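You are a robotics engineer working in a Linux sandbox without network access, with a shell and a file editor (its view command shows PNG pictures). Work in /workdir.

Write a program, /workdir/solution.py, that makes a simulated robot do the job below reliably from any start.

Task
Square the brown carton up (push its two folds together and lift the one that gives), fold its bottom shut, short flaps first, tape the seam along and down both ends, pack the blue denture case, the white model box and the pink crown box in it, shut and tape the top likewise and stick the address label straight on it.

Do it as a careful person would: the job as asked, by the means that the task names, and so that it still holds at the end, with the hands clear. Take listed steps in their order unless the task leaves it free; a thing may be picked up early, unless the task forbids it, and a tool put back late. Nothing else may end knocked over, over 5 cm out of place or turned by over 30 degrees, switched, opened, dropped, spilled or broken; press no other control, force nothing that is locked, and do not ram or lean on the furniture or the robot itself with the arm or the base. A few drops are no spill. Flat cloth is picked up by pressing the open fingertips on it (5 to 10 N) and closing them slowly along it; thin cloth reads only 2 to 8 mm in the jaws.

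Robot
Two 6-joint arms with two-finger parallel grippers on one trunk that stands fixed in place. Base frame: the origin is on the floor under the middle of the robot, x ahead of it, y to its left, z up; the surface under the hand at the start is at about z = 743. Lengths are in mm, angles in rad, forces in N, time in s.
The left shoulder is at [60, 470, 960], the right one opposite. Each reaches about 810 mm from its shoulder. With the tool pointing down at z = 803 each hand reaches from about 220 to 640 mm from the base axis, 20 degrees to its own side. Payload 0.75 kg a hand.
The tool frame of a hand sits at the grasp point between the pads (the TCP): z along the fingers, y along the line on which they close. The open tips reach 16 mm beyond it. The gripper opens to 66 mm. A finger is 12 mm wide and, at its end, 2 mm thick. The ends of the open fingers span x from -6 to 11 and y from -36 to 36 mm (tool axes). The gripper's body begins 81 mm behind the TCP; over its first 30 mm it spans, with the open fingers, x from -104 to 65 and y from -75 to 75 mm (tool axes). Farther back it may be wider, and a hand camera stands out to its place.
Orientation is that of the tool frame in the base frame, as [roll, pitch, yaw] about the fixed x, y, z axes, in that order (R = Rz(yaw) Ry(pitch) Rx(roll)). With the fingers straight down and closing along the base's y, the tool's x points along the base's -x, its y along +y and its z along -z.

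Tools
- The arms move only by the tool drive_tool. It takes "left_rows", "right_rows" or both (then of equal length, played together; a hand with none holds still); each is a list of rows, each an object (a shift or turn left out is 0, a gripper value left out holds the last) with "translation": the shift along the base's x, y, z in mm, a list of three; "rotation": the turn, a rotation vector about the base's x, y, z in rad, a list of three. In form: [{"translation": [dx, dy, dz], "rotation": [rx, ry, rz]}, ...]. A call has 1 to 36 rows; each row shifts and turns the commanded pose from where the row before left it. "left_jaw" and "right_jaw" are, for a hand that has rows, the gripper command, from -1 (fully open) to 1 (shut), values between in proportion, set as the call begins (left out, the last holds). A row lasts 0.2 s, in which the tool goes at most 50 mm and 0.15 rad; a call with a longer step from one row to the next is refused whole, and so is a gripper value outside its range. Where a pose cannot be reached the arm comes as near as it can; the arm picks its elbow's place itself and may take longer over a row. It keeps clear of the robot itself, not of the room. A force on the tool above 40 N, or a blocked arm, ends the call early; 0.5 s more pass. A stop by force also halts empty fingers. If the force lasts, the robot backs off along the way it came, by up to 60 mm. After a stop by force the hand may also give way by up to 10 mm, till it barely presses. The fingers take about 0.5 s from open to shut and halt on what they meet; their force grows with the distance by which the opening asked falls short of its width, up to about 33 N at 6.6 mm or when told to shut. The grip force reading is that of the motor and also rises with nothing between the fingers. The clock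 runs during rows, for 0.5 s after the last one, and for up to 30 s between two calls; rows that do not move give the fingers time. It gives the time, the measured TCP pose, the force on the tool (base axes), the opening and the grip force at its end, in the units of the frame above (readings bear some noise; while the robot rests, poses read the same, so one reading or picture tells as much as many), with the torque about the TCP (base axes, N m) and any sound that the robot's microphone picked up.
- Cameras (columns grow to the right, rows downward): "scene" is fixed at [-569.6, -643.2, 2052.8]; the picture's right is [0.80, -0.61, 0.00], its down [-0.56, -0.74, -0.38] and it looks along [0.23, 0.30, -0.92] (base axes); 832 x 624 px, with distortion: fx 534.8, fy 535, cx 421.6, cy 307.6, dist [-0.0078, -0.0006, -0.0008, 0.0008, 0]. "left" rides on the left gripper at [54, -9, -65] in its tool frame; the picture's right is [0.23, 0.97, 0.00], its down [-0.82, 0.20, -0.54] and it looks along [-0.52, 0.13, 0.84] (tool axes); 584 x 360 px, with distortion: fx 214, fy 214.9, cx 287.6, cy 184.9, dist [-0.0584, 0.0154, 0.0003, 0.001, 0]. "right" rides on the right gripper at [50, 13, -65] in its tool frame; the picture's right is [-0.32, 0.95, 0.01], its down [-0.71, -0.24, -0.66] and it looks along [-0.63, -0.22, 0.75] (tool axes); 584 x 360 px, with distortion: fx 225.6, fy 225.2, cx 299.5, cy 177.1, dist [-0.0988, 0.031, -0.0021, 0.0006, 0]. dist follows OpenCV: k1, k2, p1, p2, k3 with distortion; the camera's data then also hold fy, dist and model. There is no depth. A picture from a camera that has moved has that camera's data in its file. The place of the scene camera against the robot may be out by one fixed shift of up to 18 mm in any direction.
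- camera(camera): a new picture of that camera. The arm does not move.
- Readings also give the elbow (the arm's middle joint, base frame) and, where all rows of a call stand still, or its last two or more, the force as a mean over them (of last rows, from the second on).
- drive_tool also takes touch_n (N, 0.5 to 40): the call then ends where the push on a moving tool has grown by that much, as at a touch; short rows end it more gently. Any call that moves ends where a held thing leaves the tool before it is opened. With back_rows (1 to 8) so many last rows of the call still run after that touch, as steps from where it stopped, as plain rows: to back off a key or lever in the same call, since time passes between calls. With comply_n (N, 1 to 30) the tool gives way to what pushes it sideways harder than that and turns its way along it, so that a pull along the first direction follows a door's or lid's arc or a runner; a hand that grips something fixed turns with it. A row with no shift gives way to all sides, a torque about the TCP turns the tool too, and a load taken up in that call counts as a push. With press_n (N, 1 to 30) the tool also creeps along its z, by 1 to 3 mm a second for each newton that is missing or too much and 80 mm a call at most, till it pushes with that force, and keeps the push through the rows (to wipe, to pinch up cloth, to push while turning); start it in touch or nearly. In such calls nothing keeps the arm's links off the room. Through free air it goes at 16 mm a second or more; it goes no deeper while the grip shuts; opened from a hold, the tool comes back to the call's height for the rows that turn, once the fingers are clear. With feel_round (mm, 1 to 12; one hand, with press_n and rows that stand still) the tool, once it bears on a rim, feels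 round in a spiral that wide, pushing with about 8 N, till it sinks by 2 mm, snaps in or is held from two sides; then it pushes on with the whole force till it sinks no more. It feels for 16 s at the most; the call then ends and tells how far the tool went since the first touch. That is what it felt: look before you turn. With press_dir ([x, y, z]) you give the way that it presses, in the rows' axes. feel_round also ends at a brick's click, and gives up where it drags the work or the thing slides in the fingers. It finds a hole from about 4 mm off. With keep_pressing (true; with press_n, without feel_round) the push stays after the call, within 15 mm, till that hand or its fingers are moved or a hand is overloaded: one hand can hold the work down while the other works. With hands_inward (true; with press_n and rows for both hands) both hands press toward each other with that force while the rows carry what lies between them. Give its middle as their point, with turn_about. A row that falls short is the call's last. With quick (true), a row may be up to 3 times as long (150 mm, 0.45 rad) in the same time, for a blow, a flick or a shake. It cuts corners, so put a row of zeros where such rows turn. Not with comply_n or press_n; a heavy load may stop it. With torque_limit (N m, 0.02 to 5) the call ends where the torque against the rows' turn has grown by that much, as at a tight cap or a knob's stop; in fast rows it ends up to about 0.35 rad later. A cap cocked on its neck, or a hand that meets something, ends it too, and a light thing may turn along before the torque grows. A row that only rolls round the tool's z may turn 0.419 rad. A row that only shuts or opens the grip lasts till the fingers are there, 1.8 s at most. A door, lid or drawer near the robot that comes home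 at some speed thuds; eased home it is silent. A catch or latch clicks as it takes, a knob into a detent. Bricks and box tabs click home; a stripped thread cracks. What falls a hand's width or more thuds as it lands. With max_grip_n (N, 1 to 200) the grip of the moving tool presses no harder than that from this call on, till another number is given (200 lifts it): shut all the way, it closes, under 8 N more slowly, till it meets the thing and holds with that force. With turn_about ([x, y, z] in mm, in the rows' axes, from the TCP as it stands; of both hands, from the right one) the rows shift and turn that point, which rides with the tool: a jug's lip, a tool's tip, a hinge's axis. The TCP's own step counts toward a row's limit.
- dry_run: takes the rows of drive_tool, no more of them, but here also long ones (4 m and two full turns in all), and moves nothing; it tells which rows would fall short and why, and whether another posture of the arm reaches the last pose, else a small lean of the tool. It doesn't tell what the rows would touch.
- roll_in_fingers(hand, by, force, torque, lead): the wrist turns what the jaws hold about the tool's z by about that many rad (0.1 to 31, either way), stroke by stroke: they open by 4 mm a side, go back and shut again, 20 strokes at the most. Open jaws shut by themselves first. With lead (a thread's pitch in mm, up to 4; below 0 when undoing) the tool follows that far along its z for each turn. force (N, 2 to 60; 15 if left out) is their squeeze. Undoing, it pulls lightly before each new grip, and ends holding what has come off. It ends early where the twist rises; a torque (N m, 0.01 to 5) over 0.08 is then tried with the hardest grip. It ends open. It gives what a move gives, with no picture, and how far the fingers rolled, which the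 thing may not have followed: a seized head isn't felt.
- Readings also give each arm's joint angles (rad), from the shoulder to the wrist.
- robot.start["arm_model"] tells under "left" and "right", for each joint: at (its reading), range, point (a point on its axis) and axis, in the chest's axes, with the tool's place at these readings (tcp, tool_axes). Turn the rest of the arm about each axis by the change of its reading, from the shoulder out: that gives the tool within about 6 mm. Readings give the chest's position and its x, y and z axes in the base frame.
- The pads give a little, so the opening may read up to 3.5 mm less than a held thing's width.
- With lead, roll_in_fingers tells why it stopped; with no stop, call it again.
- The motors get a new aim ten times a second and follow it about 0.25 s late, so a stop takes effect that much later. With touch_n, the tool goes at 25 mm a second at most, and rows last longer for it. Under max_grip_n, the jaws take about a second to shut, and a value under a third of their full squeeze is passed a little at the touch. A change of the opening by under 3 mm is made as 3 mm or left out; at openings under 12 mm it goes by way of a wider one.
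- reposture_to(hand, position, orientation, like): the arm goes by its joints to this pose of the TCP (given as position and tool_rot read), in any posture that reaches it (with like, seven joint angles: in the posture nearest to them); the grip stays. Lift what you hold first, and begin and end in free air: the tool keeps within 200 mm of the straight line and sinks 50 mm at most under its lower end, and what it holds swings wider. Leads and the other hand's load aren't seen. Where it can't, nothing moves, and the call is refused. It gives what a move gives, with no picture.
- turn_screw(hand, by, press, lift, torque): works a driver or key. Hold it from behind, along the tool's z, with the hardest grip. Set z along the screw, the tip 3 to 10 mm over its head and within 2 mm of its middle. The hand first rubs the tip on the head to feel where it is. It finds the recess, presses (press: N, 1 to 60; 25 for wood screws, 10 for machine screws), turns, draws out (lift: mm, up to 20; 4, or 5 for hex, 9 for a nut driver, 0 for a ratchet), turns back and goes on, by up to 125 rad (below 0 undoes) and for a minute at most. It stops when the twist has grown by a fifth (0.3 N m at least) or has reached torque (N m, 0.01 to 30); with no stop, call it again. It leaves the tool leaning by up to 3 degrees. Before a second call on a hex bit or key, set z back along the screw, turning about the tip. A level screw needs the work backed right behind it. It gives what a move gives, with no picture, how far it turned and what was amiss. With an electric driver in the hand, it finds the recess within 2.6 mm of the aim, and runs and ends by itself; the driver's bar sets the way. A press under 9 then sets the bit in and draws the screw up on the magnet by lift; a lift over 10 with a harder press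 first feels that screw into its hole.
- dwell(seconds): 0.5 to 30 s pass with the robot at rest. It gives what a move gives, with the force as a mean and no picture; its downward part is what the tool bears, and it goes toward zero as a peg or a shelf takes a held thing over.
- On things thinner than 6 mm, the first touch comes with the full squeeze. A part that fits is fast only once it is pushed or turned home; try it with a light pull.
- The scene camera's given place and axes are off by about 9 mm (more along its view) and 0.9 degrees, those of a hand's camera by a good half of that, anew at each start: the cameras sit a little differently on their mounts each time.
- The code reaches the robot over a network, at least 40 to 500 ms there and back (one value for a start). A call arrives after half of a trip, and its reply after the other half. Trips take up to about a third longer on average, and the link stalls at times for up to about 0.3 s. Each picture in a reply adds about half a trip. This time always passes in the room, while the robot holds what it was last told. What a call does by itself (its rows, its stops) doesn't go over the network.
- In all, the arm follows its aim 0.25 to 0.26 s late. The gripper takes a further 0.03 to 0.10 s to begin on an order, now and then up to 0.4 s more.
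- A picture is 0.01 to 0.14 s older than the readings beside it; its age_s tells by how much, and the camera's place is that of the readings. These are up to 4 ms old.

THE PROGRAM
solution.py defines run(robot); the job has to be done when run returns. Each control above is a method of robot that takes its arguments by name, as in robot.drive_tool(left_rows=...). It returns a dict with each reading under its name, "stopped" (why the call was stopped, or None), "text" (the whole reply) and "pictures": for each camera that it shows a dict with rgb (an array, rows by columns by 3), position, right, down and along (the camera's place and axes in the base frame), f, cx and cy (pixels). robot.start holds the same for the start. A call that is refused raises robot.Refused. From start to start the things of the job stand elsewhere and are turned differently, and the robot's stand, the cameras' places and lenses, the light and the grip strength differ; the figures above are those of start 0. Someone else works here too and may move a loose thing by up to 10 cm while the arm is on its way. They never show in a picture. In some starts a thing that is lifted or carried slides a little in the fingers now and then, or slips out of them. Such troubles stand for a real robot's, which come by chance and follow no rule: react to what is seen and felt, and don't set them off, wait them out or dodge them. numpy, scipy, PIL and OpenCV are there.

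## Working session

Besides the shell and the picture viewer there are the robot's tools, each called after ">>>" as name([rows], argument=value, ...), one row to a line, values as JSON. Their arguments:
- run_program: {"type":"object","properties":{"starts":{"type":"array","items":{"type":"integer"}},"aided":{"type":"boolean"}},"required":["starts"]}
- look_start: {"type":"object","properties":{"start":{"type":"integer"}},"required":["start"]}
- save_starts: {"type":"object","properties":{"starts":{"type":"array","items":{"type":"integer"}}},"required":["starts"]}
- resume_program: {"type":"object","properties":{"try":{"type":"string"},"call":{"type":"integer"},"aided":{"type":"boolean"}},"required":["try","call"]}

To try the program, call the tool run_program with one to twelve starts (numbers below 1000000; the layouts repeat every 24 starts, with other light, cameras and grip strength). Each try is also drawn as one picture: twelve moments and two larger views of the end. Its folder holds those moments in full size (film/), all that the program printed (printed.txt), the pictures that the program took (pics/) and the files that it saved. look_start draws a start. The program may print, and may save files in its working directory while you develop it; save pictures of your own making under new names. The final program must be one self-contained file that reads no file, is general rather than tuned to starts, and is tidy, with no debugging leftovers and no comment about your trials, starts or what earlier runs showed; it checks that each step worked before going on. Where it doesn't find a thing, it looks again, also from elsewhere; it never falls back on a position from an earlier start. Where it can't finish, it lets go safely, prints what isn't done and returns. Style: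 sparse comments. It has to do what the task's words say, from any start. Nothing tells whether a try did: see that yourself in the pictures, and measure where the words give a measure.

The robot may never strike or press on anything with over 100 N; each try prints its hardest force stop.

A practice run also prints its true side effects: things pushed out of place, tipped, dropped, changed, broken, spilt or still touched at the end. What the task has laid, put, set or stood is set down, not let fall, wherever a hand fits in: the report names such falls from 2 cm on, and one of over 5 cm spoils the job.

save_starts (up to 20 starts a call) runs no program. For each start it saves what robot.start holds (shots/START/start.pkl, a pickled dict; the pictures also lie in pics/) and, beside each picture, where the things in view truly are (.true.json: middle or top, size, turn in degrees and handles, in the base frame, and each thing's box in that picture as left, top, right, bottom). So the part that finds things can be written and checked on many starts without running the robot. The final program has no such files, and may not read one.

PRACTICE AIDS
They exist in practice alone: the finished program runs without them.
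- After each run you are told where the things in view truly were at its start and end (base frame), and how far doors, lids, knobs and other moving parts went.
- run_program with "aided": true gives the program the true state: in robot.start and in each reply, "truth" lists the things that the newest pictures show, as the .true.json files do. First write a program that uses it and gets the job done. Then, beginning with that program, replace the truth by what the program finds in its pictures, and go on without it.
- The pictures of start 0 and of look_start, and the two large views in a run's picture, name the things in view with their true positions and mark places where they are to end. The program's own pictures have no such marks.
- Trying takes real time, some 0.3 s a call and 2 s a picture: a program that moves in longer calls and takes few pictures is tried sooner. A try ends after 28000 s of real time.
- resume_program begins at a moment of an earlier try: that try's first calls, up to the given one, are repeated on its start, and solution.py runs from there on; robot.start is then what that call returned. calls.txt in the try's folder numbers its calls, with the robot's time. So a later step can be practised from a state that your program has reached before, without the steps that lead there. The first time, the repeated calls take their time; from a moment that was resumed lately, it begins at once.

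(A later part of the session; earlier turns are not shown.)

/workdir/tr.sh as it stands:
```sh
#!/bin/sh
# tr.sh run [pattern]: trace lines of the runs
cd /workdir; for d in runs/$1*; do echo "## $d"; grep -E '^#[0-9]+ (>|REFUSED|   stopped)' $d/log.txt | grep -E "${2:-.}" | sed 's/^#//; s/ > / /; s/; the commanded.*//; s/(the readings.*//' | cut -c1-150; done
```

```bash
cd /workdir && cat src/a_geom.py src/b_arm.py
```

```text
"""Sets up a flat carton, tapes its bottom, packs three things, tapes its top and labels it."""
import contextlib
import itertools
from functools import cached_property

import cv2
import numpy as np
from scipy import ndimage, sparse
from scipy.sparse.csgraph import connected_components, shortest_path
from scipy.spatial import ConvexHull
from scipy.spatial.distance import cdist
from scipy.spatial.transform import Rotation

rad, deg, norm = np.radians, np.degrees, np.linalg.norm


class Failed(Exception):
    """A step did not work out."""


class Slipped(Failed):
    """A thing has left the fingers."""


# ---------------------------------------------------------------- geometry

def vec(*v):
    return np.array(v, float)


EX, EY, UP = np.eye(3)
NONE = np.zeros(3)
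CORNERS = vec(*itertools.product((-1, 1), repeat=3))


def unit(v):
    v = np.asarray(v, float)
    return v / np.maximum(norm(v, axis=-1, keepdims=True), 1e-12)


def sind(a):
    return np.sin(rad(a))


def cosd(a):
    return np.cos(rad(a))


def wrap(a, period=2 * np.pi):
    return (a + period / 2) % period - period / 2


def rx(degrees):
    c, s = cosd(degrees), sind(degrees)
    return np.array([[1, 0, 0], [0, c, -s], [0, s, c]])


def ry(degrees):
    c, s = cosd(degrees), sind(degrees)
    return np.array([[c, 0, s], [0, 1, 0], [-s, 0, c]])


def rz(degrees):
    c, s = cosd(degrees), sind(degrees)
    return np.array([[c, -s, 0], [s, c, 0], [0, 0, 1]])


def turn(v):
    return cv2.Rodrigues(np.asarray(v, float))[0]


def turn_of(R):
    return Rotation.from_matrix(R).as_rotvec()


def heading(v):
    return deg(np.arctan2(v[1], v[0]))


class Pose:
    def __init__(self, p=NONE, R=None):
        self.p = np.array(p, float)
        self.R = np.eye(3) if R is None else R

    def __matmul__(self, other):
        if isinstance(other, Pose):
            return Pose(self.p + self.R @ other.p, self.R @ other.R)
        if isinstance(other, Block):
            return type(other)(self @ other.pose, other.size)
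        return np.asarray(other, float) @ self.R.T + self.p

    def inv(self):
        return Pose(-self.R.T @ self.p, self.R.T)

    def shifted(self, d):
        return Pose(self.p + d, self.R)

    def raised(self, d):
        return self.shifted(UP * d)

    def ahead(self, d):
        return self.shifted(self.R[:, 2] * d)

    def toward(self, other, t):
        return Pose(self.p + t * (other.p - self.p), turn(t * turn_of(other.R @ self.R.T)) @ self.R)

    def angle_to(self, other):
        return np.arccos(np.clip(((self.R * other.R).sum() - 1) / 2, -1, 1))

    def steps_to(self, other, step, spin):
        return int(max(norm(other.p - self.p) / step, self.angle_to(other) / spin)) + 1

    @property
    def yaw(self):
        return heading(self.R[:, 0])


class Block:
    def __init__(self, pose, size):
        self.pose, self.size = pose, np.array(size, float)

    @property
    def corners(self):
        return self.pose @ (CORNERS * self.size / 2)

    def distance(self, points):
        d = abs((points - self.pose.p) @ self.pose.R) - self.size / 2
        return norm(np.maximum(d, 0), axis=-1) + np.minimum(d.max(-1), 0)

    def edges(self, step):
        """Samples of the edges: place (in half sizes), direction, and the normal where it is only an outline."""
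        return np.array([(np.roll((t, a, b), axis), np.roll(EX, axis), NONE)
                         for axis, length in enumerate(self.size) for a in (-1, 1) for b in (-1, 1)
                         for t in np.linspace(-1, 1, int(length / step) + 2)[1:-1]]).reshape(-1, 3, 3)

    def crossings(self, eye, rays):
        return (vec(-1, 1)[:, None, None] * (self.size / 2 - 0.2) - eye) / (rays + 1e-9)

    def hides(self, eye, points):
        t = self.crossings((eye - self.pose.p) @ self.pose.R, (points - eye) @ self.pose.R)
        return np.maximum(t.min(0).max(-1), 0) < np.minimum(t.max(0).min(-1), 1)


class Drum(Block):
    def edges(self, step):
        rims = [(R[:, 0] + UP * end, R[:, 1], NONE) for R in map(rz, range(0, 360, 12)) for end in (-1, 1)]
        return np.array(rims + [(R[:, 0] + UP * t, UP, R[:, 0]) for R in map(rz, range(0, 360, 15))
                                for t in np.linspace(-0.8, 0.8, 6)])

    def crossings(self, eye, rays):
        a, b = (rays[:, :2] ** 2).sum(1) + 1e-9, rays[:, :2] @ eye[:2]
        root = np.sqrt(np.maximum(b * b - a * (eye[:2] @ eye[:2] - (0.49 * self.size[0]) ** 2), 0))
        return np.stack([np.array([-b - root, root - b]) / a, super().crossings(eye, rays)[..., 2]], -1)


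def span(low, high):
    return Block(Pose((vec(*low) + high) / 2), vec(*high) - low)


def clearance(balls, things):
    """The least gap between each set of balls (rows of x, y, z, radius) and blocks or other balls."""
    balls = np.asarray(balls)
    flat = balls.reshape(-1, 4)
    gaps = [t.distance(flat[:, :3]) if isinstance(t, Block) else (cdist(flat[:, :3], t[:, :3]) - t[:, 3]).min(1, initial=999)
            for t in things]
    return (np.min(gaps, axis=0) - flat[:, 3]).reshape(balls.shape[:-1]).min(-1)


def carried(pose, balls):
    return np.column_stack([pose @ balls[:, :3], balls[:, 3]])


def filled(poses, step=60, spin=0.35):
    """The poses with further ones between them."""
    out = poses[:1]
    for a, b in zip(poses, poses[1:]):
        n = a.steps_to(b, step, spin)
        out += [a.toward(b, i / n) for i in range(1, n)] + [b]
    return out


def pointing(tilt, bearing=0, roll=0):
    """A tool that points down, tilted toward a bearing, with its camera on the lower side unless rolled."""
    return rz(bearing) @ ry(180 - tilt) @ rz(roll)


def tip_at(point, R, across=2.5):
    return Pose(np.asarray(point, float) - R @ vec(across, 0, 16), R)


# ---------------------------------------------------------------- arms

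UPPER, FORE, HAND, KINK = 305.85, 300.0, 199.7, 0.196
Q_MIN = vec(-3.05, -1.81, 0.25, -3.05, -1.83, -3.05)
Q_MAX = vec(3.05, 1.22, 3.0, 3.05, 2.19, 3.05)
FRICTION = rad([0.2, 0.65, 0.48, 0.15, 0.12, 0.3])
STIFFNESS = vec(55, 265, 227, 100, 150, 15) * 1000
SHOULDER, OPEN = vec(60, 470, 960), 66.0
CAMERA = vec(52, 0, -65)
FINGER = vec((2, 2, 11, 5), (1, 4, 0, 8), (-1, 7, -15, 12), (-12, 11, -35, 13), (6, 11, -35, 13), (-20, 13, -55, 14),
             (8, 13, -55, 14))
PALM = vec(*[(-7, y, -86, 21) for y in range(-56, 57, 28)], (0, 0, -115, 26), (0, 0, -148, 42), (0, 0, -200, 33),
           (52, 0, -78, 18), (-88, 0, -113, 28), (-50, 0, -118, 14))
NO_LOAD = np.zeros((0, 4))


class Arm:
    """One arm. Poses and joints are true ones: the readings plus the calibrated joint offsets."""

    def __init__(self, name, reading):
        self.name = name
        self.side = 1 if name == 'left' else -1
        self.shoulder = SHOULDER * (1, self.side, 1)
        self.signs = vec(-self.side, 1, 1, -self.side, 1, -self.side)
        self.offset, self.seat, self.eye = np.zeros(6), NONE, Pose()
        self.gap, self.load, self.weight = OPEN, NO_LOAD, 0
        self.read(reading)
        self.sight = reading['pictures'][name]['along'] @ self.raw.R
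        self.restart()
        self.aim = self.fk(self.q - self.sag(self.q))

    def adjust(self, offset, seat, eye):
        shift = seat - self.seat
        self.shoulder, self.raw, self.aim = self.shoulder + shift, self.raw.shifted(shift), self.aim.shifted(shift)
        self.goal_q = self.goal_q + offset - self.offset
        self.offset, self.seat, self.eye = offset, seat, eye

    def chain(self, q):
        a = deg(q)
        base = rz(a[0])
        elbow = self.shoulder + base @ vec(np.sin(q[1] + KINK), 0, np.cos(q[1] + KINK)) * UPPER
        fore = base @ ry(a[1] + a[2]) @ rz(a[3])
        wrist = elbow + fore[:, 2] * FORE
        R = fore @ ry(a[4]) @ rz(a[5])
        points = np.array([self.shoulder, self.shoulder, elbow, wrist, wrist, wrist])
        hinges = np.array([UP, base[:, 1], base[:, 1], fore[:, 2], fore[:, 1], R[:, 2]])
        return Pose(wrist + R[:, 2] * HAND, R), points, hinges

    def fk(self, q):
        return self.chain(q)[0]

    def ik(self, pose, near=None):
        w = pose.p - pose.R[:, 2] * HAND - self.shoulder
        c = (w @ w - UPPER ** 2 - FORE ** 2) / (2 * UPPER * FORE)
        bend = np.arccos(min(max(c, -1), 1)) - max(c - 1, 0)
        lean = np.arctan2(np.hypot(w[0], w[1]), w[2]) - np.arctan2(FORE * np.sin(bend), UPPER + FORE * np.cos(bend))
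        waist = np.arctan2(w[1], w[0])
        M = (rz(deg(waist)) @ ry(deg(lean + bend))).T @ pose.R
        both = [vec(waist, lean - KINK, bend + KINK, np.arctan2(s * M[1, 2], s * M[0, 2]),
                    s * np.arccos(min(max(M[2, 2], -1), 1)), np.arctan2(s * M[2, 1], -s * M[2, 0])) for s in (1, -1)]
        if near is None:
            return both
        return min((near + wrap(q - near) for q in both), key=lambda q: norm(q - near))

    def room(self, q):
        """The least distance of a joint from its limit, or of the hand from the forearm."""
        folded = max(1.85 - abs(q[4]), np.cos(q[5]) * np.sign(q[4]) + 0.5)
        return min(((q - self.offset - Q_MIN) * (1, 1, 0.3, 1, 1, 1)).min(), (Q_MAX - q + self.offset).min(), folded)

    def balls(self, q, gap=None):
        pose, points, _ = self.chain(q)
        finger = FINGER + vec(0, (max(self.gap, self.width) if gap is None else gap) / 2, 0, 0)
        upper = points[1] + np.arange(4)[:, None] / 4 * (points[2] - points[1])
        fore = points[2] + np.arange(8)[:, None] / 7 * (points[3] - points[2])
        return np.vstack([carried(pose, np.vstack([finger, finger * vec(1, -1, 1, 1), PALM, self.load])),
                          np.column_stack([np.vstack([upper, fore]), np.full(12, 33)])])

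    def plan(self, poses, things=(), gap=None):
        """The better way through the poses: its margin (mm) to things, limits and wrist flips, and its postures."""
        poses = filled(poses)
        allowed = [2.5 * a.angle_to(b) + norm(b.p - a.p) / 150 for a, b in zip(poses, poses[1:])]
        found = []
        for q in self.ik(poses[0]):
            track = [q]
            for pose in poses[1:]:
                track.append(self.ik(pose, track[-1]))
            flip = (abs(np.diff(track, axis=0))[:, 3] - allowed).max(initial=0)
            margin = min(100 * min(map(self.room, track)), 40 - 60 * flip)
            found.append((min(margin, 25) - norm(q - self.goal_q), margin, track))
        _, margin, track = max(found, key=lambda f: f[0])
        if margin <= 0:
            return margin - 100, track
        if things:
            margin = min(margin, clearance([self.balls(q, gap) for q in track], things).min())
        return margin, track

    def sag(self, q):
        pose, points, hinges = self.chain(q)
        hand = pose.R[:, 2] - 0.12 * pose.R[:, 0]
        fore = hand + hinges[3]
        levers = np.array([hand, fore + 2.4 * unit(points[2] - points[1]), fore, hand, hand, hand])
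        return rad(vec(0, 0.42, 0.42, 0.47, 0.2, 0.6)) * (np.cross(UP, levers) * hinges).sum(1)

    def give(self, q, force):
        pose, points, hinges = self.chain(q)
        return np.cross(hinges, pose.p - points) @ force / STIFFNESS

    def spring(self, q, force):
        return self.fk(q + self.give(q, force)).p - self.fk(q).p

    def read(self, reading):
        get = lambda key: np.array(reading[f'{self.name}_{key}'], float)
        self.raw = Pose(get('position') + self.seat, Rotation.from_euler('xyz', get('tool_rot')).as_matrix())
        self.raw_q = np.delete(get('joint angles'), 2) * self.signs
        self.force, self.width = get('wrist_force'), float(get('grip_width'))

    @property
    def q(self):
        return self.raw_q + self.offset

    @property
    def pose(self):
        return self.fk(self.q) @ self.fk(self.raw_q).inv() @ self.raw

    @property
    def goal(self):
        return self.fk(self.goal_q)

    @property
    def lag(self):
        return self.goal.p - self.pose.p

    def restart(self):
        self.aim, self.goal_q = self.raw, self.q
        self.way, self.trim, self.push = np.zeros(6), np.zeros(6), NONE

    def want(self, q, push):
        """The command that brings the joints to q, with allowance for sag, friction and the wanted push."""
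        step = q - self.goal_q
        self.way = np.clip(self.way + (step + self.give(q, push - self.push)) / rad(0.15), -1, 1)
        self.trim *= np.exp(-norm(step[:3]) / 0.6)
        self.goal_q, self.push = q, push
        extra = self.way * FRICTION + self.trim + self.give(q, push + UP * self.weight) - self.sag(q)
        return np.clip(q - self.offset + extra, Q_MIN - 0.02, Q_MAX + 0.02)

    def row(self, q, push):
        aim = self.fk(self.want(q, push))
        shift, spin = aim.p - self.aim.p, turn_of(aim.R @ self.aim.R.T)
        part = min(1, 49.5 / max(norm(shift), 1e-9), 0.148 / max(norm(spin), 1e-9))
        self.aim = self.aim.toward(aim, part)
        return {'translation': (shift * part).tolist(), 'rotation': (spin * part).tolist()}

    def correct(self):
        miss = self.goal_q - self.q
        far = abs(miss) > rad(vec(0.07, 0.07, 0.1, 0.15, 0.15, 0.4))
        way = np.where(far, np.sign(miss), self.way)
        self.trim += np.where(far, np.clip(miss, -0.05, 0.05), 0) - 0.15 * (way - self.way) * FRICTION
        self.way = way


def between(a, b, fine=1.0):
    """Postures from a (left out) to b, a row apart."""
    d = abs(b - a)
    rows = int(fine * max(d @ vec(600, 600, 450, 150, 200, 0) / 55, d.sum() / 0.2, d.max() / 0.12)) + 1
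    return list(np.linspace(a, b, rows + 1)[1:])


class Rig:
    """Moves the two arms and keeps them clear of the known things."""

    def __init__(self, robot):
        self.robot = robot
        self.left, self.right = self.arms = [Arm(name, robot.start) for name in ('left', 'right')]
        self.stopped, self.heard = None, ''
        self.things = {'stand': [span((-200, -600, 0), (180, 600, 838))]}

    def other(self, arm):
        return self.right if arm is self.left else self.left

    def around(self, *but):
        return [thing for name, things in self.things.items() if name not in but for thing in things]

    def play(self, tracks, pushes=None, gaps=None, hold=0, **options):
        """Runs the arms along lists of postures. Tells whether they got through."""
        pushes, gaps = pushes or {}, gaps or {}
        arms = [a for a in self.arms if a in tracks or a in gaps or a in pushes]
        rows = max([len(t) for t in tracks.values()] + [1]) + hold
        for arm, gap in gaps.items():
            arm.gap = gap
            options[arm.name + '_jaw'] = float(np.clip(1 - 2 * gap / OPEN, -1, 1))
        before = {a: a.push for a in arms}
        for first in range(0, rows, 36):
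            for arm in arms:
                track = tracks.get(arm) or [arm.goal_q]
                change = pushes.get(arm, before[arm]) - before[arm]
                options[arm.name + '_rows'] = [
                    arm.row(track[min(i, len(track) - 1)], before[arm] + change * min(1, (i + 1) / min(3, rows)))
                    for i in range(first, min(first + 36, rows))]
            if not self.note(self.robot.drive_tool(**options), arms):
                return False
        return True

    def note(self, reply, moved):
        self.stopped = reply['stopped'] or ('out of reach' if 'out of reach' in reply['text'] else None)
        self.heard += ''.join(line for line in reply['text'].splitlines() if line.startswith('heard'))
        for arm in self.arms:
            arm.read(reply)
        if self.stopped:
            for arm in moved:
                arm.restart()
        return not self.stopped

    def move(self, ways, step=35, spin=0.11, tries=3, **options):
        """Takes each arm along straight lines through its poses, in step with the other."""
        ways = {a: [a.goal] + (w if isinstance(w, list) else [w]) for a, w in ways.items()}
        tracks = {a: [] for a in ways}
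        for leg in range(1, max(map(len, ways.values()), default=0)):
            ends = {a: w[leg - 1:leg + 1] for a, w in ways.items() if leg < len(w)}
            rows = max(a.steps_to(b, step, spin) for a, b in ends.values())
            for (arm, (a, b)), i in itertools.product(ends.items(), range(rows)):
                last = (tracks[arm] or [arm.goal_q])[-1]
                q = arm.ik(a.toward(b, (i + 1) / rows), last)
                if arm.room(q) < min(-0.04, arm.room(last)):
                    raise Failed(f'the {arm.name} arm does not reach {b.p.round()}')
                tracks[arm].append(q)
        if self.play(tracks, **options):
            return
        if 'left the tool' not in self.stopped or not tries:
            raise Failed(self.stopped)
        if any(len(arm.load) and (len(ways) < 2 or arm.name + ' hand' in self.stopped) for arm in ways):
            raise Slipped(self.stopped)
        self.move({arm: way[-1] for arm, way in ways.items()}, step, spin, tries - 1, **options)

    def route(self, arm, goal):
        """A chain of postures to the goal that stays clear of the things and of the other arm."""
        things = self.around() + [self.other(arm).balls(self.other(arm).q)]
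        ends = [arm.goal_q, goal]
        at_ends = clearance([arm.balls(q) for q in ends], things)

        def free(qs):
            need = np.minimum((at_ends - 3 + 40 * cdist(qs, ends)).min(1), 18)
            return (clearance([arm.balls(q) for q in qs], things) > need).all() and min(map(arm.room, qs)) > -0.1

        if free(between(*ends, 2)):
            return ends
        random = np.random.default_rng(0)
        nodes = [arm.ik(arm.fk(q).ahead(-back).raised(up), q)
                 for q in ends for back, up in ((0, 70), (0, 160), (70, 0), (70, 90))]
        nodes += [q - vec(0, up, 0, 0, 0, 0) for q in ends + [sum(ends) / 2] for up in (0.15, 0.4)]
        for spread in (0, 0.25, 0.6):
            nodes += [q + spread * (random.normal(size=6) - vec(0, 1, 0, 0, 0, 0)) for q in np.linspace(*ends, 25) if spread]
            usable = ends + [q for q in nodes if free([q])]
            cost, sound = cdist(usable, usable, w=vec(4, 4, 3, 1, 1, 0.5)) + 0.2, set()
            while (before := shortest_path(cost, indices=0, return_predecessors=True)[1])[1] >= 0:
                chain = [1]
                while chain[0]:
                    chain.insert(0, before[chain[0]])
                for i, j in zip(chain, chain[1:]):
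                    if (i, j) not in sound and not free(between(usable[i], usable[j], 2)):
                        cost[i, j] = cost[j, i] = np.inf
                        break
                    sound.add((i, j))
                else:
                    return [usable[i] for i in chain]
        raise Failed(f'no free way for the {arm.name} arm')

    def hop(self, arm, q, splits=3):
        """Takes the arm by its joints through postures with a straight wrist."""
        start = arm.goal_q
        want = arm.want(q, NONE)
        aim = arm.fk(want)
        try:
            reply = self.robot.reposture_to(hand=arm.name, position=aim.p.tolist(),
                                            orientation=Rotation.from_matrix(aim.R).as_euler('xyz').tolist(),
                                            like=np.insert(want * arm.signs, 2, 0).tolist())
        except self.robot.Refused:
            arm.goal_q = start
            if not splits:
                return self.play({arm: between(start, q)})
            return self.hop(arm, (start + q) / 2, splits - 1) and self.hop(arm, q, splits - 1)
        arm.aim = aim
        return self.note(reply, [arm])

    def go(self, arm, goal, gap=None):
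        """Takes an arm through free air to a posture."""
        gaps = {} if gap in (None, arm.gap) else {arm: gap}
        arm.gap = gaps.get(arm, arm.gap)
        for _ in range(3):
            chain = self.route(arm, goal)
            track = chain[:1] + [q for a, b in zip(chain, chain[1:]) for q in between(a, b)]
            for straight, group in itertools.groupby(zip(track, track[1:]), lambda s: min(abs(s[0][4]), abs(s[1][4])) < 0.2):
                part = [b for _, b in group]
                if straight:
                    stops = [q for q in part[:-1] if any(np.allclose(q, c) for c in chain)] + part[-1:]
                    through = (not gaps or self.jaws(gaps)) and all(self.hop(arm, q) for q in stops)
                else:
                    through = self.play({arm: part}, pushes={arm: NONE}, gaps=gaps, hold=3 * (bool(gaps) and len(part) < 4))
                gaps = {}
                if not through:
                    break
            if norm(arm.pose.p - arm.fk(goal).p) < 25 and abs(arm.q - goal).max() < 0.8 and not self.stopped:
                return
        raise Failed(f'the {arm.name} arm was held up on its way')

    def reach(self, ways, gap=None):
        """Takes each arm to the first of its poses, in a posture that suits the others."""
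        plans = {arm: arm.plan(poses) for arm, poses in ways.items()}
        for arm, (_, track) in plans.items():
            if min(map(arm.room, track)) < -0.03:
                raise Failed(f'the work is out of reach of the {arm.name} arm')
        for arm, (_, track) in plans.items():
            self.go(arm, track[0], gap)

    def lift(self, height, *arms):
        """Raises the hands, and draws them back where they would get out of reach."""
        ways = {}
        for arm in arms or self.arms:
            options = [arm.goal.shifted(height * (UP + k * unit(arm.shoulder - arm.goal.p) * (1, 1, 0))) for k in (0, 0.3, 0.6)]
            ways[arm] = max(options, key=lambda pose: min(arm.room(arm.ik(pose, arm.goal_q)), 0.03))
        self.move(ways, 20, pushes=dict.fromkeys(ways, NONE))

    def back_off(self, *arms):
        """Stops pushing, parts empty fingers and raises the hands from wherever they have got to."""
        for arm in arms or self.arms:
            arm.goal_q, arm.trim = arm.q, np.zeros(6)
        self.play({}, pushes=dict.fromkeys(arms or self.arms, NONE), hold=3,
                  gaps={arm: max(arm.gap, 30) for arm in arms or self.arms if not len(arm.load)})
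        with contextlib.suppress(Failed):
            self.lift(110, *arms)

    def settle(self, *arms, within=1.2, tries=3):
        for _ in range(tries):
            off = [a for a in arms if norm(a.lag) > within or a.pose.angle_to(a.goal) > 0.01 * within]
            if not off:
                break
            for arm in off:
                arm.correct()
            self.play({a: [a.goal_q] for a in off})

    def jaws(self, gaps, hold=3, **options):
        return self.play({}, gaps=gaps, hold=hold, **options)

    def press(self, pushes, hold=2):
        return self.play({}, pushes=pushes, hold=hold)

    def bear_down(self, most):
        """Presses harder until the hands are down at their goals."""
        for _ in range(3):
            high = [arm for arm in self.arms if arm.lag[2] < -1 and arm.push[2] > -most]
            if high and not self.stopped:
                self.press({arm: vec(*arm.push[:2], max(arm.push[2] + arm.lag[2] / arm.spring(arm.goal_q, UP)[2], -most))
                            for arm in high}, 1)
```

```bash
cd /workdir && cat src/f_bench.py src/y_job.py src/z_dev.py; ./tr.sh 074_start15
```

```text
# ---------------------------------------------------------------- the bench

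SURVEY = ((330, 400, 1040, 0, 0, 0), (280, 390, 1000, 30, -35, 0), (400, 330, 950, 38, -30, 0), (300, 260, 1000, 10, 0, -50),
          (290, 130, 1060, 5, -10, 0), (230, -30, 1000, 35, -35, 0), (330, 20, 1020, 20, -50, -25), (430, -110, 960, 48, -45, 0),
          (430, -30, 1110, 45, -50, -20), (420, 130, 1050, 15, -85, 0), (570, 200, 1110, 35, -55, 20), (450, 330, 1190, 25, -35, 0),
          (440, 300, 1060, 25, -85, 30), (480, 280, 1180, 60, -50, 175), (400, 180, 1040, 50, -90, 170), (480, -40, 1000, 55, -35, 170),
          (350, 20, 1060, 45, -25, 150), (340, 260, 1050, 45, -10, 160))
AREA = (130, -720), (820, 470)
SURE = 0.4


def choose(options, margin, enough=8, most=60):
    """The first option with enough margin, or else the best one."""
    best = -np.inf, None
    for option in itertools.islice(options, most):
        best = max(best, (margin(option), option), key=lambda b: b[0])
        if best[0] >= enough:
            break
    return best[::-1]


class Bench(Rig):
    """Knows where the things are and where there is room for them."""

    def __init__(self, robot):
        super().__init__(robot)
        self.carton, self.gun, self.label = Carton(), Gun(), Label()
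        self.boxes = [Box('blue denture case', (81, 54, 38), 'blue', 'white', (0.65, 0.47, 0)),
                      Box('white model box', (78, 54, 46), 'white', 'green', (1, 0.3, 0.35)),
                      Box('pink crown box', (45, 36, 25), 'pink', 'white', (0.74, 0.45, 0))]
        self.floor, self.space = BENCH, None
        self.things['table'] = [span((0, -1000, 0), (1000, 1000, BENCH + 160)), span((570, -1000, 0), (1000, 1000, BENCH + 290))]

    def both(self, way):
        """The values of way for the carton's left end (-1) and its right end (1), by arm."""
        return {self.left: way(-1), self.right: way(1)}

    def pictures(self, *arms):
        self.note(self.robot.dwell(seconds=0.5), [])
        return [View(self, arm, self.robot.camera(camera=arm.name)['pictures'][arm.name]) for arm in arms]

    def station(self, arm, x=300, y=480, z=1060, tilt=0, bearing=0, roll=0):
        self.reach({arm: [Pose((x, y * arm.side, z), pointing(tilt, bearing * arm.side, roll * arm.side))]})

    def tour(self, shift):
        views = []
        for arm in self.arms:
            self.station(self.other(arm))
            for station in SURVEY:
                self.station(arm, *station + shift * vec(20, -40, 15, 0, 10, 15))
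                views += self.pictures(arm)
        return views

    def survey(self):
        things = [self.carton, self.gun, self.label] + self.boxes
        views = [View(self, arm, self.robot.start['pictures'][arm.name]) for arm in self.arms]
        for attempt in range(2):
            views += self.tour(attempt)
            for gate in (0.2, 0.012):
                cloud = calibrate(self.arms, views, gate)
            for arm in self.arms:
                balance(arm, views)
            for thing in things:
                if self.accept(thing, *thing.find(views[-2 * len(SURVEY):], AREA, self.floor)) and thing is self.carton:
                    self.floor = thing.x[2]
            missing = [thing.name for thing in things if thing.x is None]
            if not missing:
                break
        else:
            raise Failed('not found: ' + ', '.join(missing))
        self.things['feeder'] = [self.label.feeder]
        self.things['table'] = [span((0, -1000, 0), (1000, 1000, self.floor))]
        cloud = np.column_stack([cloud, np.full(len(cloud), 20)])
        self.things['clutter'] = [cloud[(clearance(cloud[:, None], self.around()) > 0) & (cloud[:, 2] < self.floor + 290)]]
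        self.map_table(views)

    def accept(self, thing, x, score):
        if score > SURE:
            self.put(thing, x)
        return score > SURE

    def put(self, thing, x):
        thing.x, self.things[thing.name] = x, thing.blocks(x)

    def map_table(self, views):
        points, bare, seen = grid(*AREA, 5, self.floor), 0, 0
        border = frame(self.carton.x) @ rim_points(195, 140)
        for view in views:
            tones, inside = view.pick(view.tone, border)
            if inside.mean() > 0.4:
                tone, inside_all = view.pick(cv2.blur(view.tone, (3, 3)), points)
                bare += inside_all & (norm((tone - np.median(tones[inside], axis=0)) / (0.4, 0.14, 0.14), axis=-1) < 1)
                seen += inside_all
        covers = [block for thing in self.boxes + [self.carton, self.gun] for block in self.things[thing.name]]
        free = (bare > 0.35 * seen) | (np.min([block.distance(points) for block in covers], axis=0) < 12)
        free = ndimage.binary_opening(ndimage.binary_closing(free, iterations=2), iterations=2)
        self.space = 5 * (ndimage.distance_transform_edt(free) - ndimage.distance_transform_edt(~free))

    def elbow_room(self, points, *but):
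        """How far points on the table lie from the things on it."""
        balls = np.concatenate([points + 15 * UP, np.zeros(points.shape[:-1] + (1,))], -1)
        return clearance(balls[..., None, :], self.around('table', 'clutter', *but))

    def table_room(self, points):
        column, row = np.moveaxis((points[..., :2] - AREA[0]) / 5, -1, 0)
        return ndimage.map_coordinates(self.space, [row, column], order=1, cval=-99)

    def spots(self, cost, yaws, cell=20):
        """Frames on the table, the cheapest first. The cost gets a function that places points in all frames."""
        cells = grid((240, -320), (640, 300), cell, self.floor).reshape(-1, 1, 3)
        costs = np.array([cost(lambda points: cells + np.reshape(points, (-1, 3)) @ rz(yaw).T, yaw) for yaw in yaws])
        for k, i in zip(*np.unravel_index(np.argsort(costs, axis=None), costs.shape)):
            yield Pose(cells[i, 0], rz(yaws[k]))

    def margin(self, ways, *but, gap=None):
        return min(arm.plan(poses, self.around(*but), gap)[0] for arm, poses in ways.items())

    def look(self, target, arms, distance, attempt=0, slopes=(58, 48, 38)):
        for arm in arms:
            others = self.around() + [self.other(arm).balls(self.other(arm).q)]
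            bearing = heading(target - arm.shoulder) + arm.side * (0, 35, -30)[attempt % 3]
            options = (looking(arm, target, bearing + arm.side * b, slope, distance + more)
                       for more in (0, 50, 100, 170) for b in (0, 25, -25) for slope in slopes)
            self.reach({arm: [choose(options, lambda pose: arm.plan([pose], others, OPEN)[0], 20)[0]]}, OPEN)
        return self.pictures(*arms)

    def locate(self, thing, arms=None, height=0, distance=300, reach=150):
        """Looks at a thing anew, from further sides until it is found."""
        views = []
        for attempt in range(3):
            views += self.look(thing.x[:3] + UP * height, arms or self.arms, distance + 30 * attempt, attempt)
            if len(views) > 1 and self.accept(thing, *thing.find(views, (thing.x - reach, thing.x + reach), self.floor)):
                return views
        raise Failed(f'the {thing.name} is not to be seen')

    def approach(self, thing, arm, plan, gap):
        """Takes a hand to the second pose of the way that plan gives, and again if the thing has been moved meanwhile."""
        for _ in range(4):
            self.reach({arm: plan()}, gap)
            self.move({arm: plan()[1]})
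            outline = Outline(thing.blocks, thing.x, self.pictures(arm), step=4)
            if self.accept(thing, *outline.refine(thing.x, (2, 2, 0, 2), (4, 3, 2, 1.5, 1))):
                return plan()
            self.move({arm: plan()[0]})
            self.locate(thing, [arm])
        raise Failed(f'the {thing.name} does not stay in its place')

    def free_arms(self):
        return [arm for arm in self.arms if not len(arm.load)]

    def attempt(self, step, *arms):
        """Gives what the step returns, or takes the hands back if it fails."""
        try:
            return step()
        except Failed as trouble:
            trace('trouble', trouble)
            self.back_off(*arms)

    def locate_carton(self):
        height = self.carton.middle(self.carton.x).p[2] - self.floor + 10
        return self.locate(self.carton, self.free_arms(), height, 350, 300)


# ---------------------------------------------------------------- the job

class Job(Squaring, Folding, Taping):
    def work_cost(self, placed, yaw):
        left, right = (norm((placed(NONE) - arm.shoulder)[:, 0, :2], axis=1) for arm in self.arms)
        return (beyond(left, 620, 60) + beyond(right, 500, 35) + ((yaw + 72) / 15) ** 2
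                + beyond(-self.table_room(placed(rim_points(104, 74))).min(1), -35, 8)
                + beyond(-self.elbow_room(placed(rim_points(104, 74)), 'carton').min(1), -45, 12))

    def work_spots(self):
        return self.spots(self.work_cost, range(-100, -40, 8))

    def stand_on_top(self):
        def later(spot):
            rim = spot.raised(HEIGHT + FLAP)
            return min(self.margin(ways, 'carton') for ways in self.folding_ways(rim) + self.taping_ways(rim))
        self.turn_over(self.work_spots(), later)

import pickle, time, os, sys, traceback
np.set_printoptions(precision=1, suppress=True, linewidth=170)
class Spy:
    def __init__(s, robot, n=0, T=None):
        s.r = robot; s.start = robot.start; s.Refused = robot.Refused; s.n = n; s.T = T or {}; s.now = {}; s.fresh = set(); s.t0 = time.time()
        s.note(robot.start); s.last = robot.start; s.file = open('log.txt', 'w')
    def note(s, o):
        if o.get('truth') is not None:
            s.now = {t['name']: t for t in o['truth']}; s.T.update(s.now); s.fresh |= set(s.now)
    def log(s, *a): print('#%d' % s.n, *a, file=s.file, flush=True)
    def __getattr__(s, name):
        if name.startswith('__'): raise AttributeError(name)
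        def f(**kw):
            s.n += 1
            try: o = getattr(s.r, name)(**kw)
            except s.Refused as e:
                s.log('REFUSED', name, e); raise
            s.note(o)
            if name in ('drive_tool', 'reposture_to'):
                s.last = o; s.fresh = set()
                extra = [l for l in o['text'].split('\n') if l and not l.startswith(('left_', 'right_', 'left joints', 'right joints', 'chest', 'time', 'stops so far'))]
                if extra: s.log('  ', ' | '.join(extra)[:200])
            return o
        return f
    def state(s):
        out = []
        for n, t in s.now.items():
            if 'carton' in n and 'leaflet' not in n and 'inside' not in n and t.get('size', [0])[0] < 250:
                n = ''.join('k' if w == 'back' else w[0] for w in n.split()[2:] if w != 'flap') or 'C'
                if n in ('kw', 'rw') or abs(t.get('now', 9)) < 2: continue
                out.append('%s=%d' % (n, t['now']) if 'now' in t else '%s=%s y%d t%d' % (n, [int(v) for v in t['centre']], t['yaw'], t['tilt']))
        return ' '.join(sorted(out))
class Pk(pickle.Pickler):
    def persistent_id(s, o):
        if isinstance(o, type) and globals().get(o.__name__) is o and o is not Rotation: return o.__name__
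        if isinstance(o, Spy): return '@robot'
class Un(pickle.Unpickler):
    def persistent_load(s, n): return globals().get('spy') if n == '@robot' else globals()[n]
def dump(o, name):
    with open(name, 'wb') as f: Pk(f, 4).dump(o)
def undump(name): return Un(open(name, 'rb')).load()
def trace(*a):
    if 'spy' not in globals(): return print(*a)
    if a[0] == 'bare': a = ('bare', *['%d..%d' % (g[0], g[-1]) for g in np.split(a[1], np.flatnonzero(np.diff(a[1]) > 4) + 1) if len(g)])
    spy.log('>', *a)
    if a[0] == 'FAILED': print(spy.n, *a)
View.__getstate__ = lambda s: {k: v for k, v in s.__dict__.items() if k not in ('tone', 'lines', 'features')}
def instrument():
    acc, pic = Bench.accept, Bench.pictures
    def accept(s, thing, x, score):
        if s.space is not None or score < .5: trace('see', thing.name.split()[0], ' '.join('%.0f' % v for v in x), '%.2f' % score, spy.state() if thing is s.carton else [(t['centre'], t['yaw']) for n, t in spy.now.items() if n.endswith(thing.name)])
        return acc(s, thing, x, score)
    def pictures(s, *arms):
        v = pic(s, *arms); spy.now = {k: spy.T[k] for k in spy.fresh}
        if s.space is not None: dump((s, v, spy.now), 'v%d.pkl' % spy.n)
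        return v
    note0 = Rig.note; map0 = Bench.map_table
    Bench.map_table = lambda s, views: (dump((s, views, spy.T, None), 'views.pkl'), map0(s, views))
    def note(s, reply, moved):
        goals = {a: a.goal for a in moved}; push = {a: a.push for a in moved}; ok = note0(s, reply, moved)
        if moved and s.space is not None:
            C = frame(s.carton.x) if s.carton.lying else s.carton.rim; I = lambda v: ','.join('%.0f' % k for k in v)
            at = [f for f in traceback.extract_stack() if f.name not in Rig.__dict__ and f.name[0] != '<'][-1]
            spy.log('%s:%d' % (at.name, at.lineno), *['%s tip %s lag %s push %s F %s w%.0f' % (a.name[0].upper(), I(C.inv() @ (a.pose @ (2.5, 0, 16))), I(C.R.T @ (goals[a].p - a.pose.p)), I(C.R.T @ push[a]), I(C.R.T @ a.force), a.width) for a in moved])
        return ok
    Bench.accept, Bench.pictures, Rig.note = accept, pictures, note
def dev(robot, steps, state=None):
    global spy
    spy = Spy(robot); instrument()
    if state: job, spy.n, spy.T = undump('/workdir/runs/%s.pkl' % state)
    else: job = Job(spy)
    for step in steps.split():
        try: eval('job.' + step + '()' * ('(' not in step))
        except Failed as e: trace('FAILED', step, e, [f.name + ':%d' % f.lineno for f in traceback.extract_tb(e.__traceback__)[2:]]); dump((job, spy.n, spy.T), 'fail.pkl'); break
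        dump((job, spy.n, spy.T), '%d.pkl' % spy.n); trace('==', step, 'cpu %.0f' % time.process_time())
    return job
def true_grip(job):
    t = spy.now.get('red tape gun') if 'spy' in globals() else None
    if not t: return ''
    c, h = job.right.pose.inv() @ vec(*t['centre']), job.right.pose.inv() @ vec(*t['handles'][0]); d = c - h
    return 'true swing %.0f pry %.0f h %s' % (deg(np.arctan2(d[2], -d[0])), deg(np.arcsin(d[1] / norm(d)) - np.arctan2(17, 93)), h.round())
## runs/074_start15
118 == survey cpu 41
123 see carton 401 -55 730 -68 88 0 0 0 0 0.40 C=[373, 12, 732] y-69 t0 lw=2
128 see carton 400 -55 730 -69 88 0 0 0 0 0.44 C=[373, 12, 732] y-69 t0 lw=2
144 see carton 386 -66 730 -74 88 0 0 0 0 0.48 C=[363, 3, 732] y-74 t0 lw=2
156 see carton 383 -65 730 -75 88 0 0 0 0 0.47 lw=2
187 see carton 396 -110 730 -74 9 0 0 0 0 0.49 C=[391, -97, 732] y-74 t0 lw=80
187 == square cpu 46
187 turn to [380. -80.] -76 14
215 see carton 380 -79 730 -75 2 0 1 2 -0 0.60 C=[307, -92, 847] y-76 t90 lw=87
215 == stand_on_top cpu 49
236 see carton 383 -88 730 -75 2 63 53 -1 2 0.64 C=[310, -104, 847] y-75 t90 lb=64 lw=88 rb=51
268 see carton 380 -88 730 -78 -1 84 87 41 23 0.68 C=[308, -103, 847] y-78 t90 fb=40 kb=23 lb=84 lw=90 rb=86
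286 see carton 375 -89 730 -81 0 86 87 45 43 0.66 C=[301, -99, 847] y-81 t90 fb=44 kb=43 lb=86 lw=90 rb=86
286 == fold_flaps cpu 54
290 see tape 541 -273 760 12 0.59 [([503.0, -288.0, 759.0], 11.0)]
307 held [ -6.   2.   2. 140.   1.   1.] 0.55 true swing 140 pry 0 h [ 8.  2. 17.]
314 see carton 376 -89 731 -80 0 84 88 45 44 0.73 C=[301, -99, 847] y-81 t90 fb=44 kb=43 lb=86 lw=90 rb=86
323 stick (22, 12, -30) 1 0
328 stick (114, -20, -82) 1 0
337 see carton 375 -87 731 -80 1 90 90 90 90 0.74 C=[301, -98, 847] y-80 t90 fb=90 kb=90 lb=90 lw=89 rb=90
340 bare -136..-112 -96..-4 44..96 112..136
347 held [ -6.   2.   1. 140.  -6.   1.] 0.54 true swing 141 pry -6 h [ 7.  2. 17.]
354 see carton 375 -87 731 -79 1 90 90 90 90 0.75 C=[301, -98, 847] y-80 t90 fb=90 kb=90 lb=90 lw=89 rb=90
364 stick (-114, -43, -4) 1 0
369 stick (-88, 12, -28) 1 0
379 held [-11.   1.   1. 140.   0.   1.] 0.55 true swing 140 pry -0 h [11.  2. 21.]
393 see tape 386 -419 759 13 0.00 []
396 see tape 386 -419 759 13 0.00 []
396 FAILED tape the tape gun is not to be seen ['tape:1692', 'lay_gun:1572', 'locate:1157']
```

```bash
cd /workdir && grep -E '^#(29[0-9]|30[0-3]|3[789][0-9]) ' runs/074_start15/log.txt | cut -c1-190; ls runs/074_start15/film | head -20; sed -n '/def lay_gun/,/def measure_gun/p' /tmp/src072/i_tape.py; sed -n '/^def gun_arc/,/^def gun_pose/p' /tmp/src072/i_tape.py
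```

```text
#290 > see tape 541 -273 760 12 0.59 [([503.0, -288.0, 759.0], 11.0)]
#291 take_gun:1524 R tip 240,-3,-118 lag -1,2,3 push 0,0,0 F -1,0,3 w46
#292 take_gun:1525 R tip 239,-1,-116 lag -1,0,1 push 0,0,0 F 1,-2,-4 w46
#293 take_gun:1525 R tip 238,-0,-115 lag 1,-0,-0 push 0,0,0 F -2,7,-4 w46
#294 take_gun:1526 R tip 238,-1,-142 lag -0,1,1 push 0,0,0 F -0,2,2 w46
#295 take_gun:1528 R tip 238,-1,-142 lag -0,0,1 push 0,0,0 F -1,2,4 w22
#296 take_gun:1531 R tip 238,14,10 lag -1,2,3 push 0,0,0 F -1,1,-7 w22
#297 take_gun:1531 R tip 232,213,73 lag -2,4,11 push 0,0,0 F 1,-9,-4 w22
#298 take_gun:1531 R tip 231,216,138 lag -1,1,6 push 0,0,0 F -1,1,-9 w22
#299 station:1066 L tip -445,-4,154 lag -0,-0,-2 push 0,0,0 F 3,4,2 w66
#300 take_gun:1544 R tip 107,0,318 lag -1,1,1 push 0,0,0 F -4,6,2 w22
#301 guide:1596 R tip 108,-0,318 lag -2,1,1 push 0,0,0 F -5,7,2 w22
#302 look:1147 L tip -193,-77,282 lag 2,-1,-5 push 0,0,0 F -0,0,-4 w66
#370    heard: rip, rip, rip
#370 guide:1596 R tip 138,-2,236 lag -2,-0,1 push 1,0,-7 F -5,6,4 w22
#371    heard: snap
#371 guide:1596 R tip 269,-3,293 lag -3,1,2 push 0,0,0 F -1,-1,-9 w22
#372 let_go:1628 L tip -38,-87,84 lag 1,-1,1 push 0,0,0 F 8,-0,-2 w14
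#373 guide:1596 R tip 107,-2,317 lag -2,-0,5 push 0,0,0 F 5,-6,-11 w22
#374 look:1147 L tip -193,-74,282 lag 1,0,-5 push 0,0,0 F 6,1,4 w66
#377 look:1147 L tip -108,-192,277 lag 1,-2,0 push 0,0,0 F -10,3,-5 w66
#379 > held [-11.   1.   1. 140.   0.   1.] 0.55 true swing 140 pry -0 h [11.  2. 21.]
#380 guide:1596 R tip 110,-2,321 lag -2,-0,5 push 0,0,0 F 3,-5,-12 w22
#381 lay_gun:1563 R tip 239,212,139 lag -3,1,1 push 0,0,0 F 0,-10,-6 w22
#382 lay_gun:1564 R tip 235,213,141 lag 1,-1,-0 push 0,0,0 F 3,-10,-6 w22
#383 lay_gun:1567 R tip 233,214,93 lag 3,-1,-2 push 0,0,0 F 0,1,3 w22
#384 lay_gun:1567 R tip 241,3,11 lag -2,2,6 push 0,0,0 F 1,-1,-1 w22
#385 lay_gun:1567 R tip 241,-11,-136 lag -1,-3,-6 push 0,0,0 F 2,-16,23 w22
#386    heard: thud
#386 lay_gun:1569 R tip 241,-13,-145 lag -2,-1,3 push 0,0,0 F 1,-5,2 w46
#387 lay_gun:1570 R tip 241,-14,-55 lag -1,0,3 push 0,0,0 F -0,-1,-4 w46
#388 look:1147 R tip 233,38,50 lag -1,1,4 push 0,0,0 F -1,-0,-4 w66
#391 look:1147 R tip 173,29,75 lag -2,1,5 push 0,0,0 F 3,-7,-2 w66
#393 > see tape 386 -419 759 13 0.00 []
#394 look:1147 R tip 297,37,102 lag -2,-0,3 push 0,0,0 F -0,9,2 w66
#396 > see tape 386 -419 759 13 0.00 []
#396 > FAILED tape the tape gun is not to be seen ['tape:1692', 'lay_gun:1572', 'locate:1157']
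00_0s.png
01_25s.png
02_64s.png
03_90s.png
04_115s.png
05_164s.png
06_242s.png
07_340s.png
08_429s.png
09_534s.png
10_734s.png
11_783s.png
    def lay_gun(self):
        right, place = self.right, self.gun.pose(self.gun.x)
        arc = [gun_arc(place, a, self.held.x[0]) for a in range(72, -1, -6)]
        self.carry_gun(95, 115, 138)
        self.station(right, 420, 440, 1090, 15)
        self.station(right, 380, 440, 1070, -17)
        self.carry_gun(97)
        self.reach({right: [arc[0].raised(50)] + arc})
        self.settle(right, within=3)
        right.weight = 3
        self.move({right: arc[0]}, 8)
        right.weight = 1
        self.move({right: arc[1:]}, 20, hold=2)
        right.weight, right.load = 0, NO_LOAD
        self.jaws({right: 46})
        self.lift(90, right)
        self.put(self.gun, self.gun.x)
        self.locate(self.gun, [right])

    def measure_gun(self):
def gun_arc(gun, angle, slip=0):
    """The hand that holds the lying gun up by its handle while its nose stays on the table."""
    drawn = np.clip(norm((gun.p - SHOULDER * (1, -1, 1))[:2]) - 550, 0, 140) * min(angle / 36, 1)
    return gun @ Pose(vec(10 - drawn, 36, -28) + ry(angle) @ vec(slip - 246, 0, 24), pointing(5 + 0.3 * angle)).ahead(-13)


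def gun_pose(rim, x, z, nose):
```

```bash
cd /workdir && cat src/e_things.py
```

```text
# ---------------------------------------------------------------- the things

BENCH = 743
LENGTH, WIDTH, HEIGHT, FLAP, BOARD = 200, 140, 91, 71, 4
SIDES = LEFT, RIGHT, NEAR, FAR = range(4)


def frame(x):
    return Pose(x[:3], rz(x[3]))


class Carton:
    """Its x holds the point of the table under its middle, its yaw, its skew and the angles of the four flaps
    that are up or, while it lies, toward the robot. Its length runs from the left arm to the right one."""
    name = 'carton'

    def __init__(self):
        self.x, self.lying, self.lower, self.taped = None, True, 0, False

    def middle(self, x):
        if self.lying:
            return frame(x) @ Pose(UP * (WIDTH / 2 * cosd(x[4]) + BOARD), rx(90))
        return frame(x).raised(HEIGHT / 2 + (BOARD / 2 if self.lower else FLAP))

    @property
    def rim(self):
        return self.middle(self.x).raised(HEIGHT / 2)

    @property
    def flaps(self):
        return self.x[5:]

    def blocks(self, x):
        across, pose, blocks = rz(-x[4]) @ EY * WIDTH / 2, self.middle(x), []
        for side, wall in enumerate((Pose(-EX * LENGTH / 2, rz(180 - x[4])), Pose(EX * LENGTH / 2, rz(-x[4])),
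                                     Pose(-across, rz(-90)), Pose(across, rz(90)))):
            wall = pose @ wall @ Pose(EX * BOARD / 2)
            length, top = (WIDTH, HEIGHT / 2 - 3.5) if side < NEAR else (LENGTH, HEIGHT / 2)
            blocks.append(Block(wall, (BOARD, length, 2 * top)))
            for end, angle in ((1, x[5 + side]), (-1, self.lower)):
                hinge = wall @ Pose(UP * end * top, ry(-end * angle))
                blocks.append(Block(hinge.ahead(end * FLAP / 2), (BOARD, length - 6, FLAP)))
        return blocks

    def find(self, views, area, floor):
        if self.x is None or self.x[4] > 85:
            return self.find_flat(views, area, floor)
        outline, fixed, found = Outline(self.blocks, self.x, views, step=12), self.lying or self.taped, []
        for x in outline.sweep(self.x, 44, range(-15, 16, 3)):
            lean = vec(*rz(x[3])[:, 0] * -self.lying * WIDTH / 2 * sind(1), 0, 1, 0, 0, 0, 0)
            x = max((x + k * lean for k in range(-20, 21, 2)), key=outline.score)
            for side in () if fixed else SIDES:
                angles = [a for a in range(-12, 91, 3) if side >= NEAR or abs(a - x[5 + side]) < 36]
                x = outline.scan(x, 5 + side, angles)
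            found.append(outline.refine(x, (8, 8, 0.3, 4, 4) + (0 if fixed else 6,) * 4))
        return max(found, key=lambda f: outline.score(f[0]))

    def find_flat(self, views, area, floor):
        creases = [((-170, y), (170, y)) for y in (-115, -44, 44, 115)]
        folds = [((x, -115), (x, 115)) for x in (-170, 170)] + [((x, 45 * s), (x, 115 * s)) for x in (-34, -26) for s in (-1, 1)]
        found = []
        for z in (-2, 8, 18) if self.x is None else (9,):
            points = grid(*area, 4, floor + z)
            tones, seen = zip(*(view.pick(view.tone, points) for view in views))
            seen = ndimage.binary_erosion(seen, np.ones((1, 3, 3)))[..., None]
            u, v = ((g * seen).sum(0) / (seen.sum(0) + 0.1 * len(views)) for g in np.gradient(tones, axis=(2, 1)))
            slope = [(a * b).sum(-1).astype(np.float32) for a, b in ((u, u), (u, v), (v, v))]
            found.append(match(points, [(folds, lambda yaw: ridges(slope, yaw, 0.02)),
                                        (creases, lambda yaw: ridges(slope, yaw + 90, 0.02))], range(-170, 10, 2)))
        pose, _ = max(found, key=lambda f: f[1])
        x = vec(*pose.raised(-10).p, pose.yaw, 88, 0, 0, 0, 0)
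        return Outline(self.blocks, x, views, step=16).refine(x, (9, 9, 9 if self.x is None else 0.3, 3))


class Box:
    """One of the things to pack. Its x holds the middle of its bottom, its yaw and its size."""

    def __init__(self, name, size, colour, patch_colour, patch):
        self.name, self.size, self.colour, self.patch_colour, self.patch = name, vec(*size), colour, patch_colour, patch
        self.x = None

    def blocks(self, x):
        length, width, y = self.patch * x[[4, 5, 5]]
        return [Block(frame(x).raised(x[6] / 2), x[4:7]), Block(frame(x) @ Pose((0, y, x[6])), (length, width, 0))]

    def find(self, views, area, floor):
        points, (length, width, y) = grid(*area, 2.5, floor + self.size[2]), self.patch * self.size[[0, 1, 1]]
        body = vote(views, points, self.colour)
        pose, score = match(points, [(oblong(0.8 * length, 0.6 * width, y), vote(views, points, self.patch_colour)),
                                     (oblong(0.85 * self.size[0], 0.75 * self.size[1] - y, -y / 2), body),
                                     (oblong(*self.size[:2] + 20), 1 - body)], range(0, 360 if y else 180, 6))
        x = vec(*pose.p[:2], floor, pose.yaw, *self.size)
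        outline = Outline(self.blocks, x, nearest(views, pose.p), step=5)
        x, share = outline.refine(outline.sweep(x, 4, range(-12, 13, 4))[0], (5, 5, 0.3, 6, 3, 2, 2), (2, 1.5, 1, 0.8, 0.8))
        return x, min(score, share)


class Label:
    """The label on its feeder; its x axis leads from the free end to the feeder."""
    name = 'address label'
    x = None

    @staticmethod
    def blocks(x):
        return [Block(frame(x), (114, 76, 0)), Block(frame(x) @ Pose(-3 * EX), (20, 62, 0))]

    @property
    def feeder(self):
        return Block(frame(self.x) @ Pose((32, 0, -38)), (110, 120, 74))

    def find(self, views, area, floor):
        points = grid(*area, 3, floor + 75)
        white = vote(views, points, 'white')
        pose, score = match(points, [(oblong(12, 54), vote(views, points, 'red')), (oblong(104, 68), white),
                                     (oblong(134, 96), 1 - white)], range(-90, 90, 4))
        x = vec(*pose.p, pose.yaw)
        x, share = Outline(self.blocks, x, nearest(views, pose.p)).refine(x, (5, 5, 3, 4))
        return x, min(score, share)


class Gun:
    """The tape gun. Its origin is the middle of the roller, x leads from the handle to it and z out of the hub."""
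    name = 'tape gun'
    hub = vec(-106, 60, 1)
    parts = (Drum(Pose(hub), (110, 110, 50)), Drum(Pose(hub), (76, 76, 50.2)), Drum(Pose(), (23, 23, 52)),
             Block(Pose((-233, 36, 0)), (126, 21, 29)))
    x = None

    def pose(self, x):
        return frame(x) @ Pose(-self.hub)

    def blocks(self, x):
        return [self.pose(x) @ part for part in self.parts]

    def find(self, views, area, floor):
        points = grid(*area, 4, floor + 54)
        red = vote(views, points, 'red')
        pose, score = match(points, [(circle(28), red), (circle(47), vote(views, points, 'brown')), (circle(66), 1 - red),
                                     ([((-180, -24), (-75, -24))], vote(views, points - 18 * UP, 'red'))], range(0, 360, 4))
        x = vec(*pose.p[:2], floor + 29, pose.yaw)
        outline = Outline(self.blocks, x, nearest(views, pose.p))
        x, share = outline.refine(outline.sweep(x, 8, range(-12, 13, 2))[0], (5, 5, 2, 4))
        return x, min(score, share)


class HeldGun(Gun):
    """Its x holds how far the gun has slipped in the fingers, and its swing, pry and twist between them."""
    bulk = vec((0, 0, 14, 15), (0, 0, -14, 15), (-35, 18, 0, 30), (-180, 36, 0, 18),
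               *[(30 * cosd(a) - 107, 30 * sind(a) + 60, 0, 29) for a in range(0, 360, 60)])
    x = vec(-3, 1, 4, 139, 0, 0)

    def __init__(self, arm):
        self.arm = arm

    @staticmethod
    def grip(x):
        return Pose(x[:3] + vec(-236, 36, -4), rx(x[5]) @ rz(-x[4]) @ pointing(x[3])).ahead(-13)

    def find(self, views):
        hand = self.arm.pose
        shape = lambda x: [pose @ part for pose in [hand @ self.grip(x).inv()] for part in self.parts]
        outline = Outline(shape, self.x, views)
        x = self.x
        for slips, swings in (((0,), np.arange(106, 165, 1.5) - x[3]), (range(-18, 25, 6), np.arange(-6, 7, 1.5))):
            x = outline.best(x, [vec(x[0] + slip, 1, 4, x[3] + swing, pry, 0)
                                 for slip in slips for swing in swings for pry in np.arange(-8, 11, 1.5)])
        return outline.refine(x, (6, 2, 4, 3, 3, 3))


def nearest(views, point, count=8):
    return sorted((v for v in views if v.pick(v.clear, point[None])[1][0]), key=lambda v: norm(v.pose.p - point))[:count]
```

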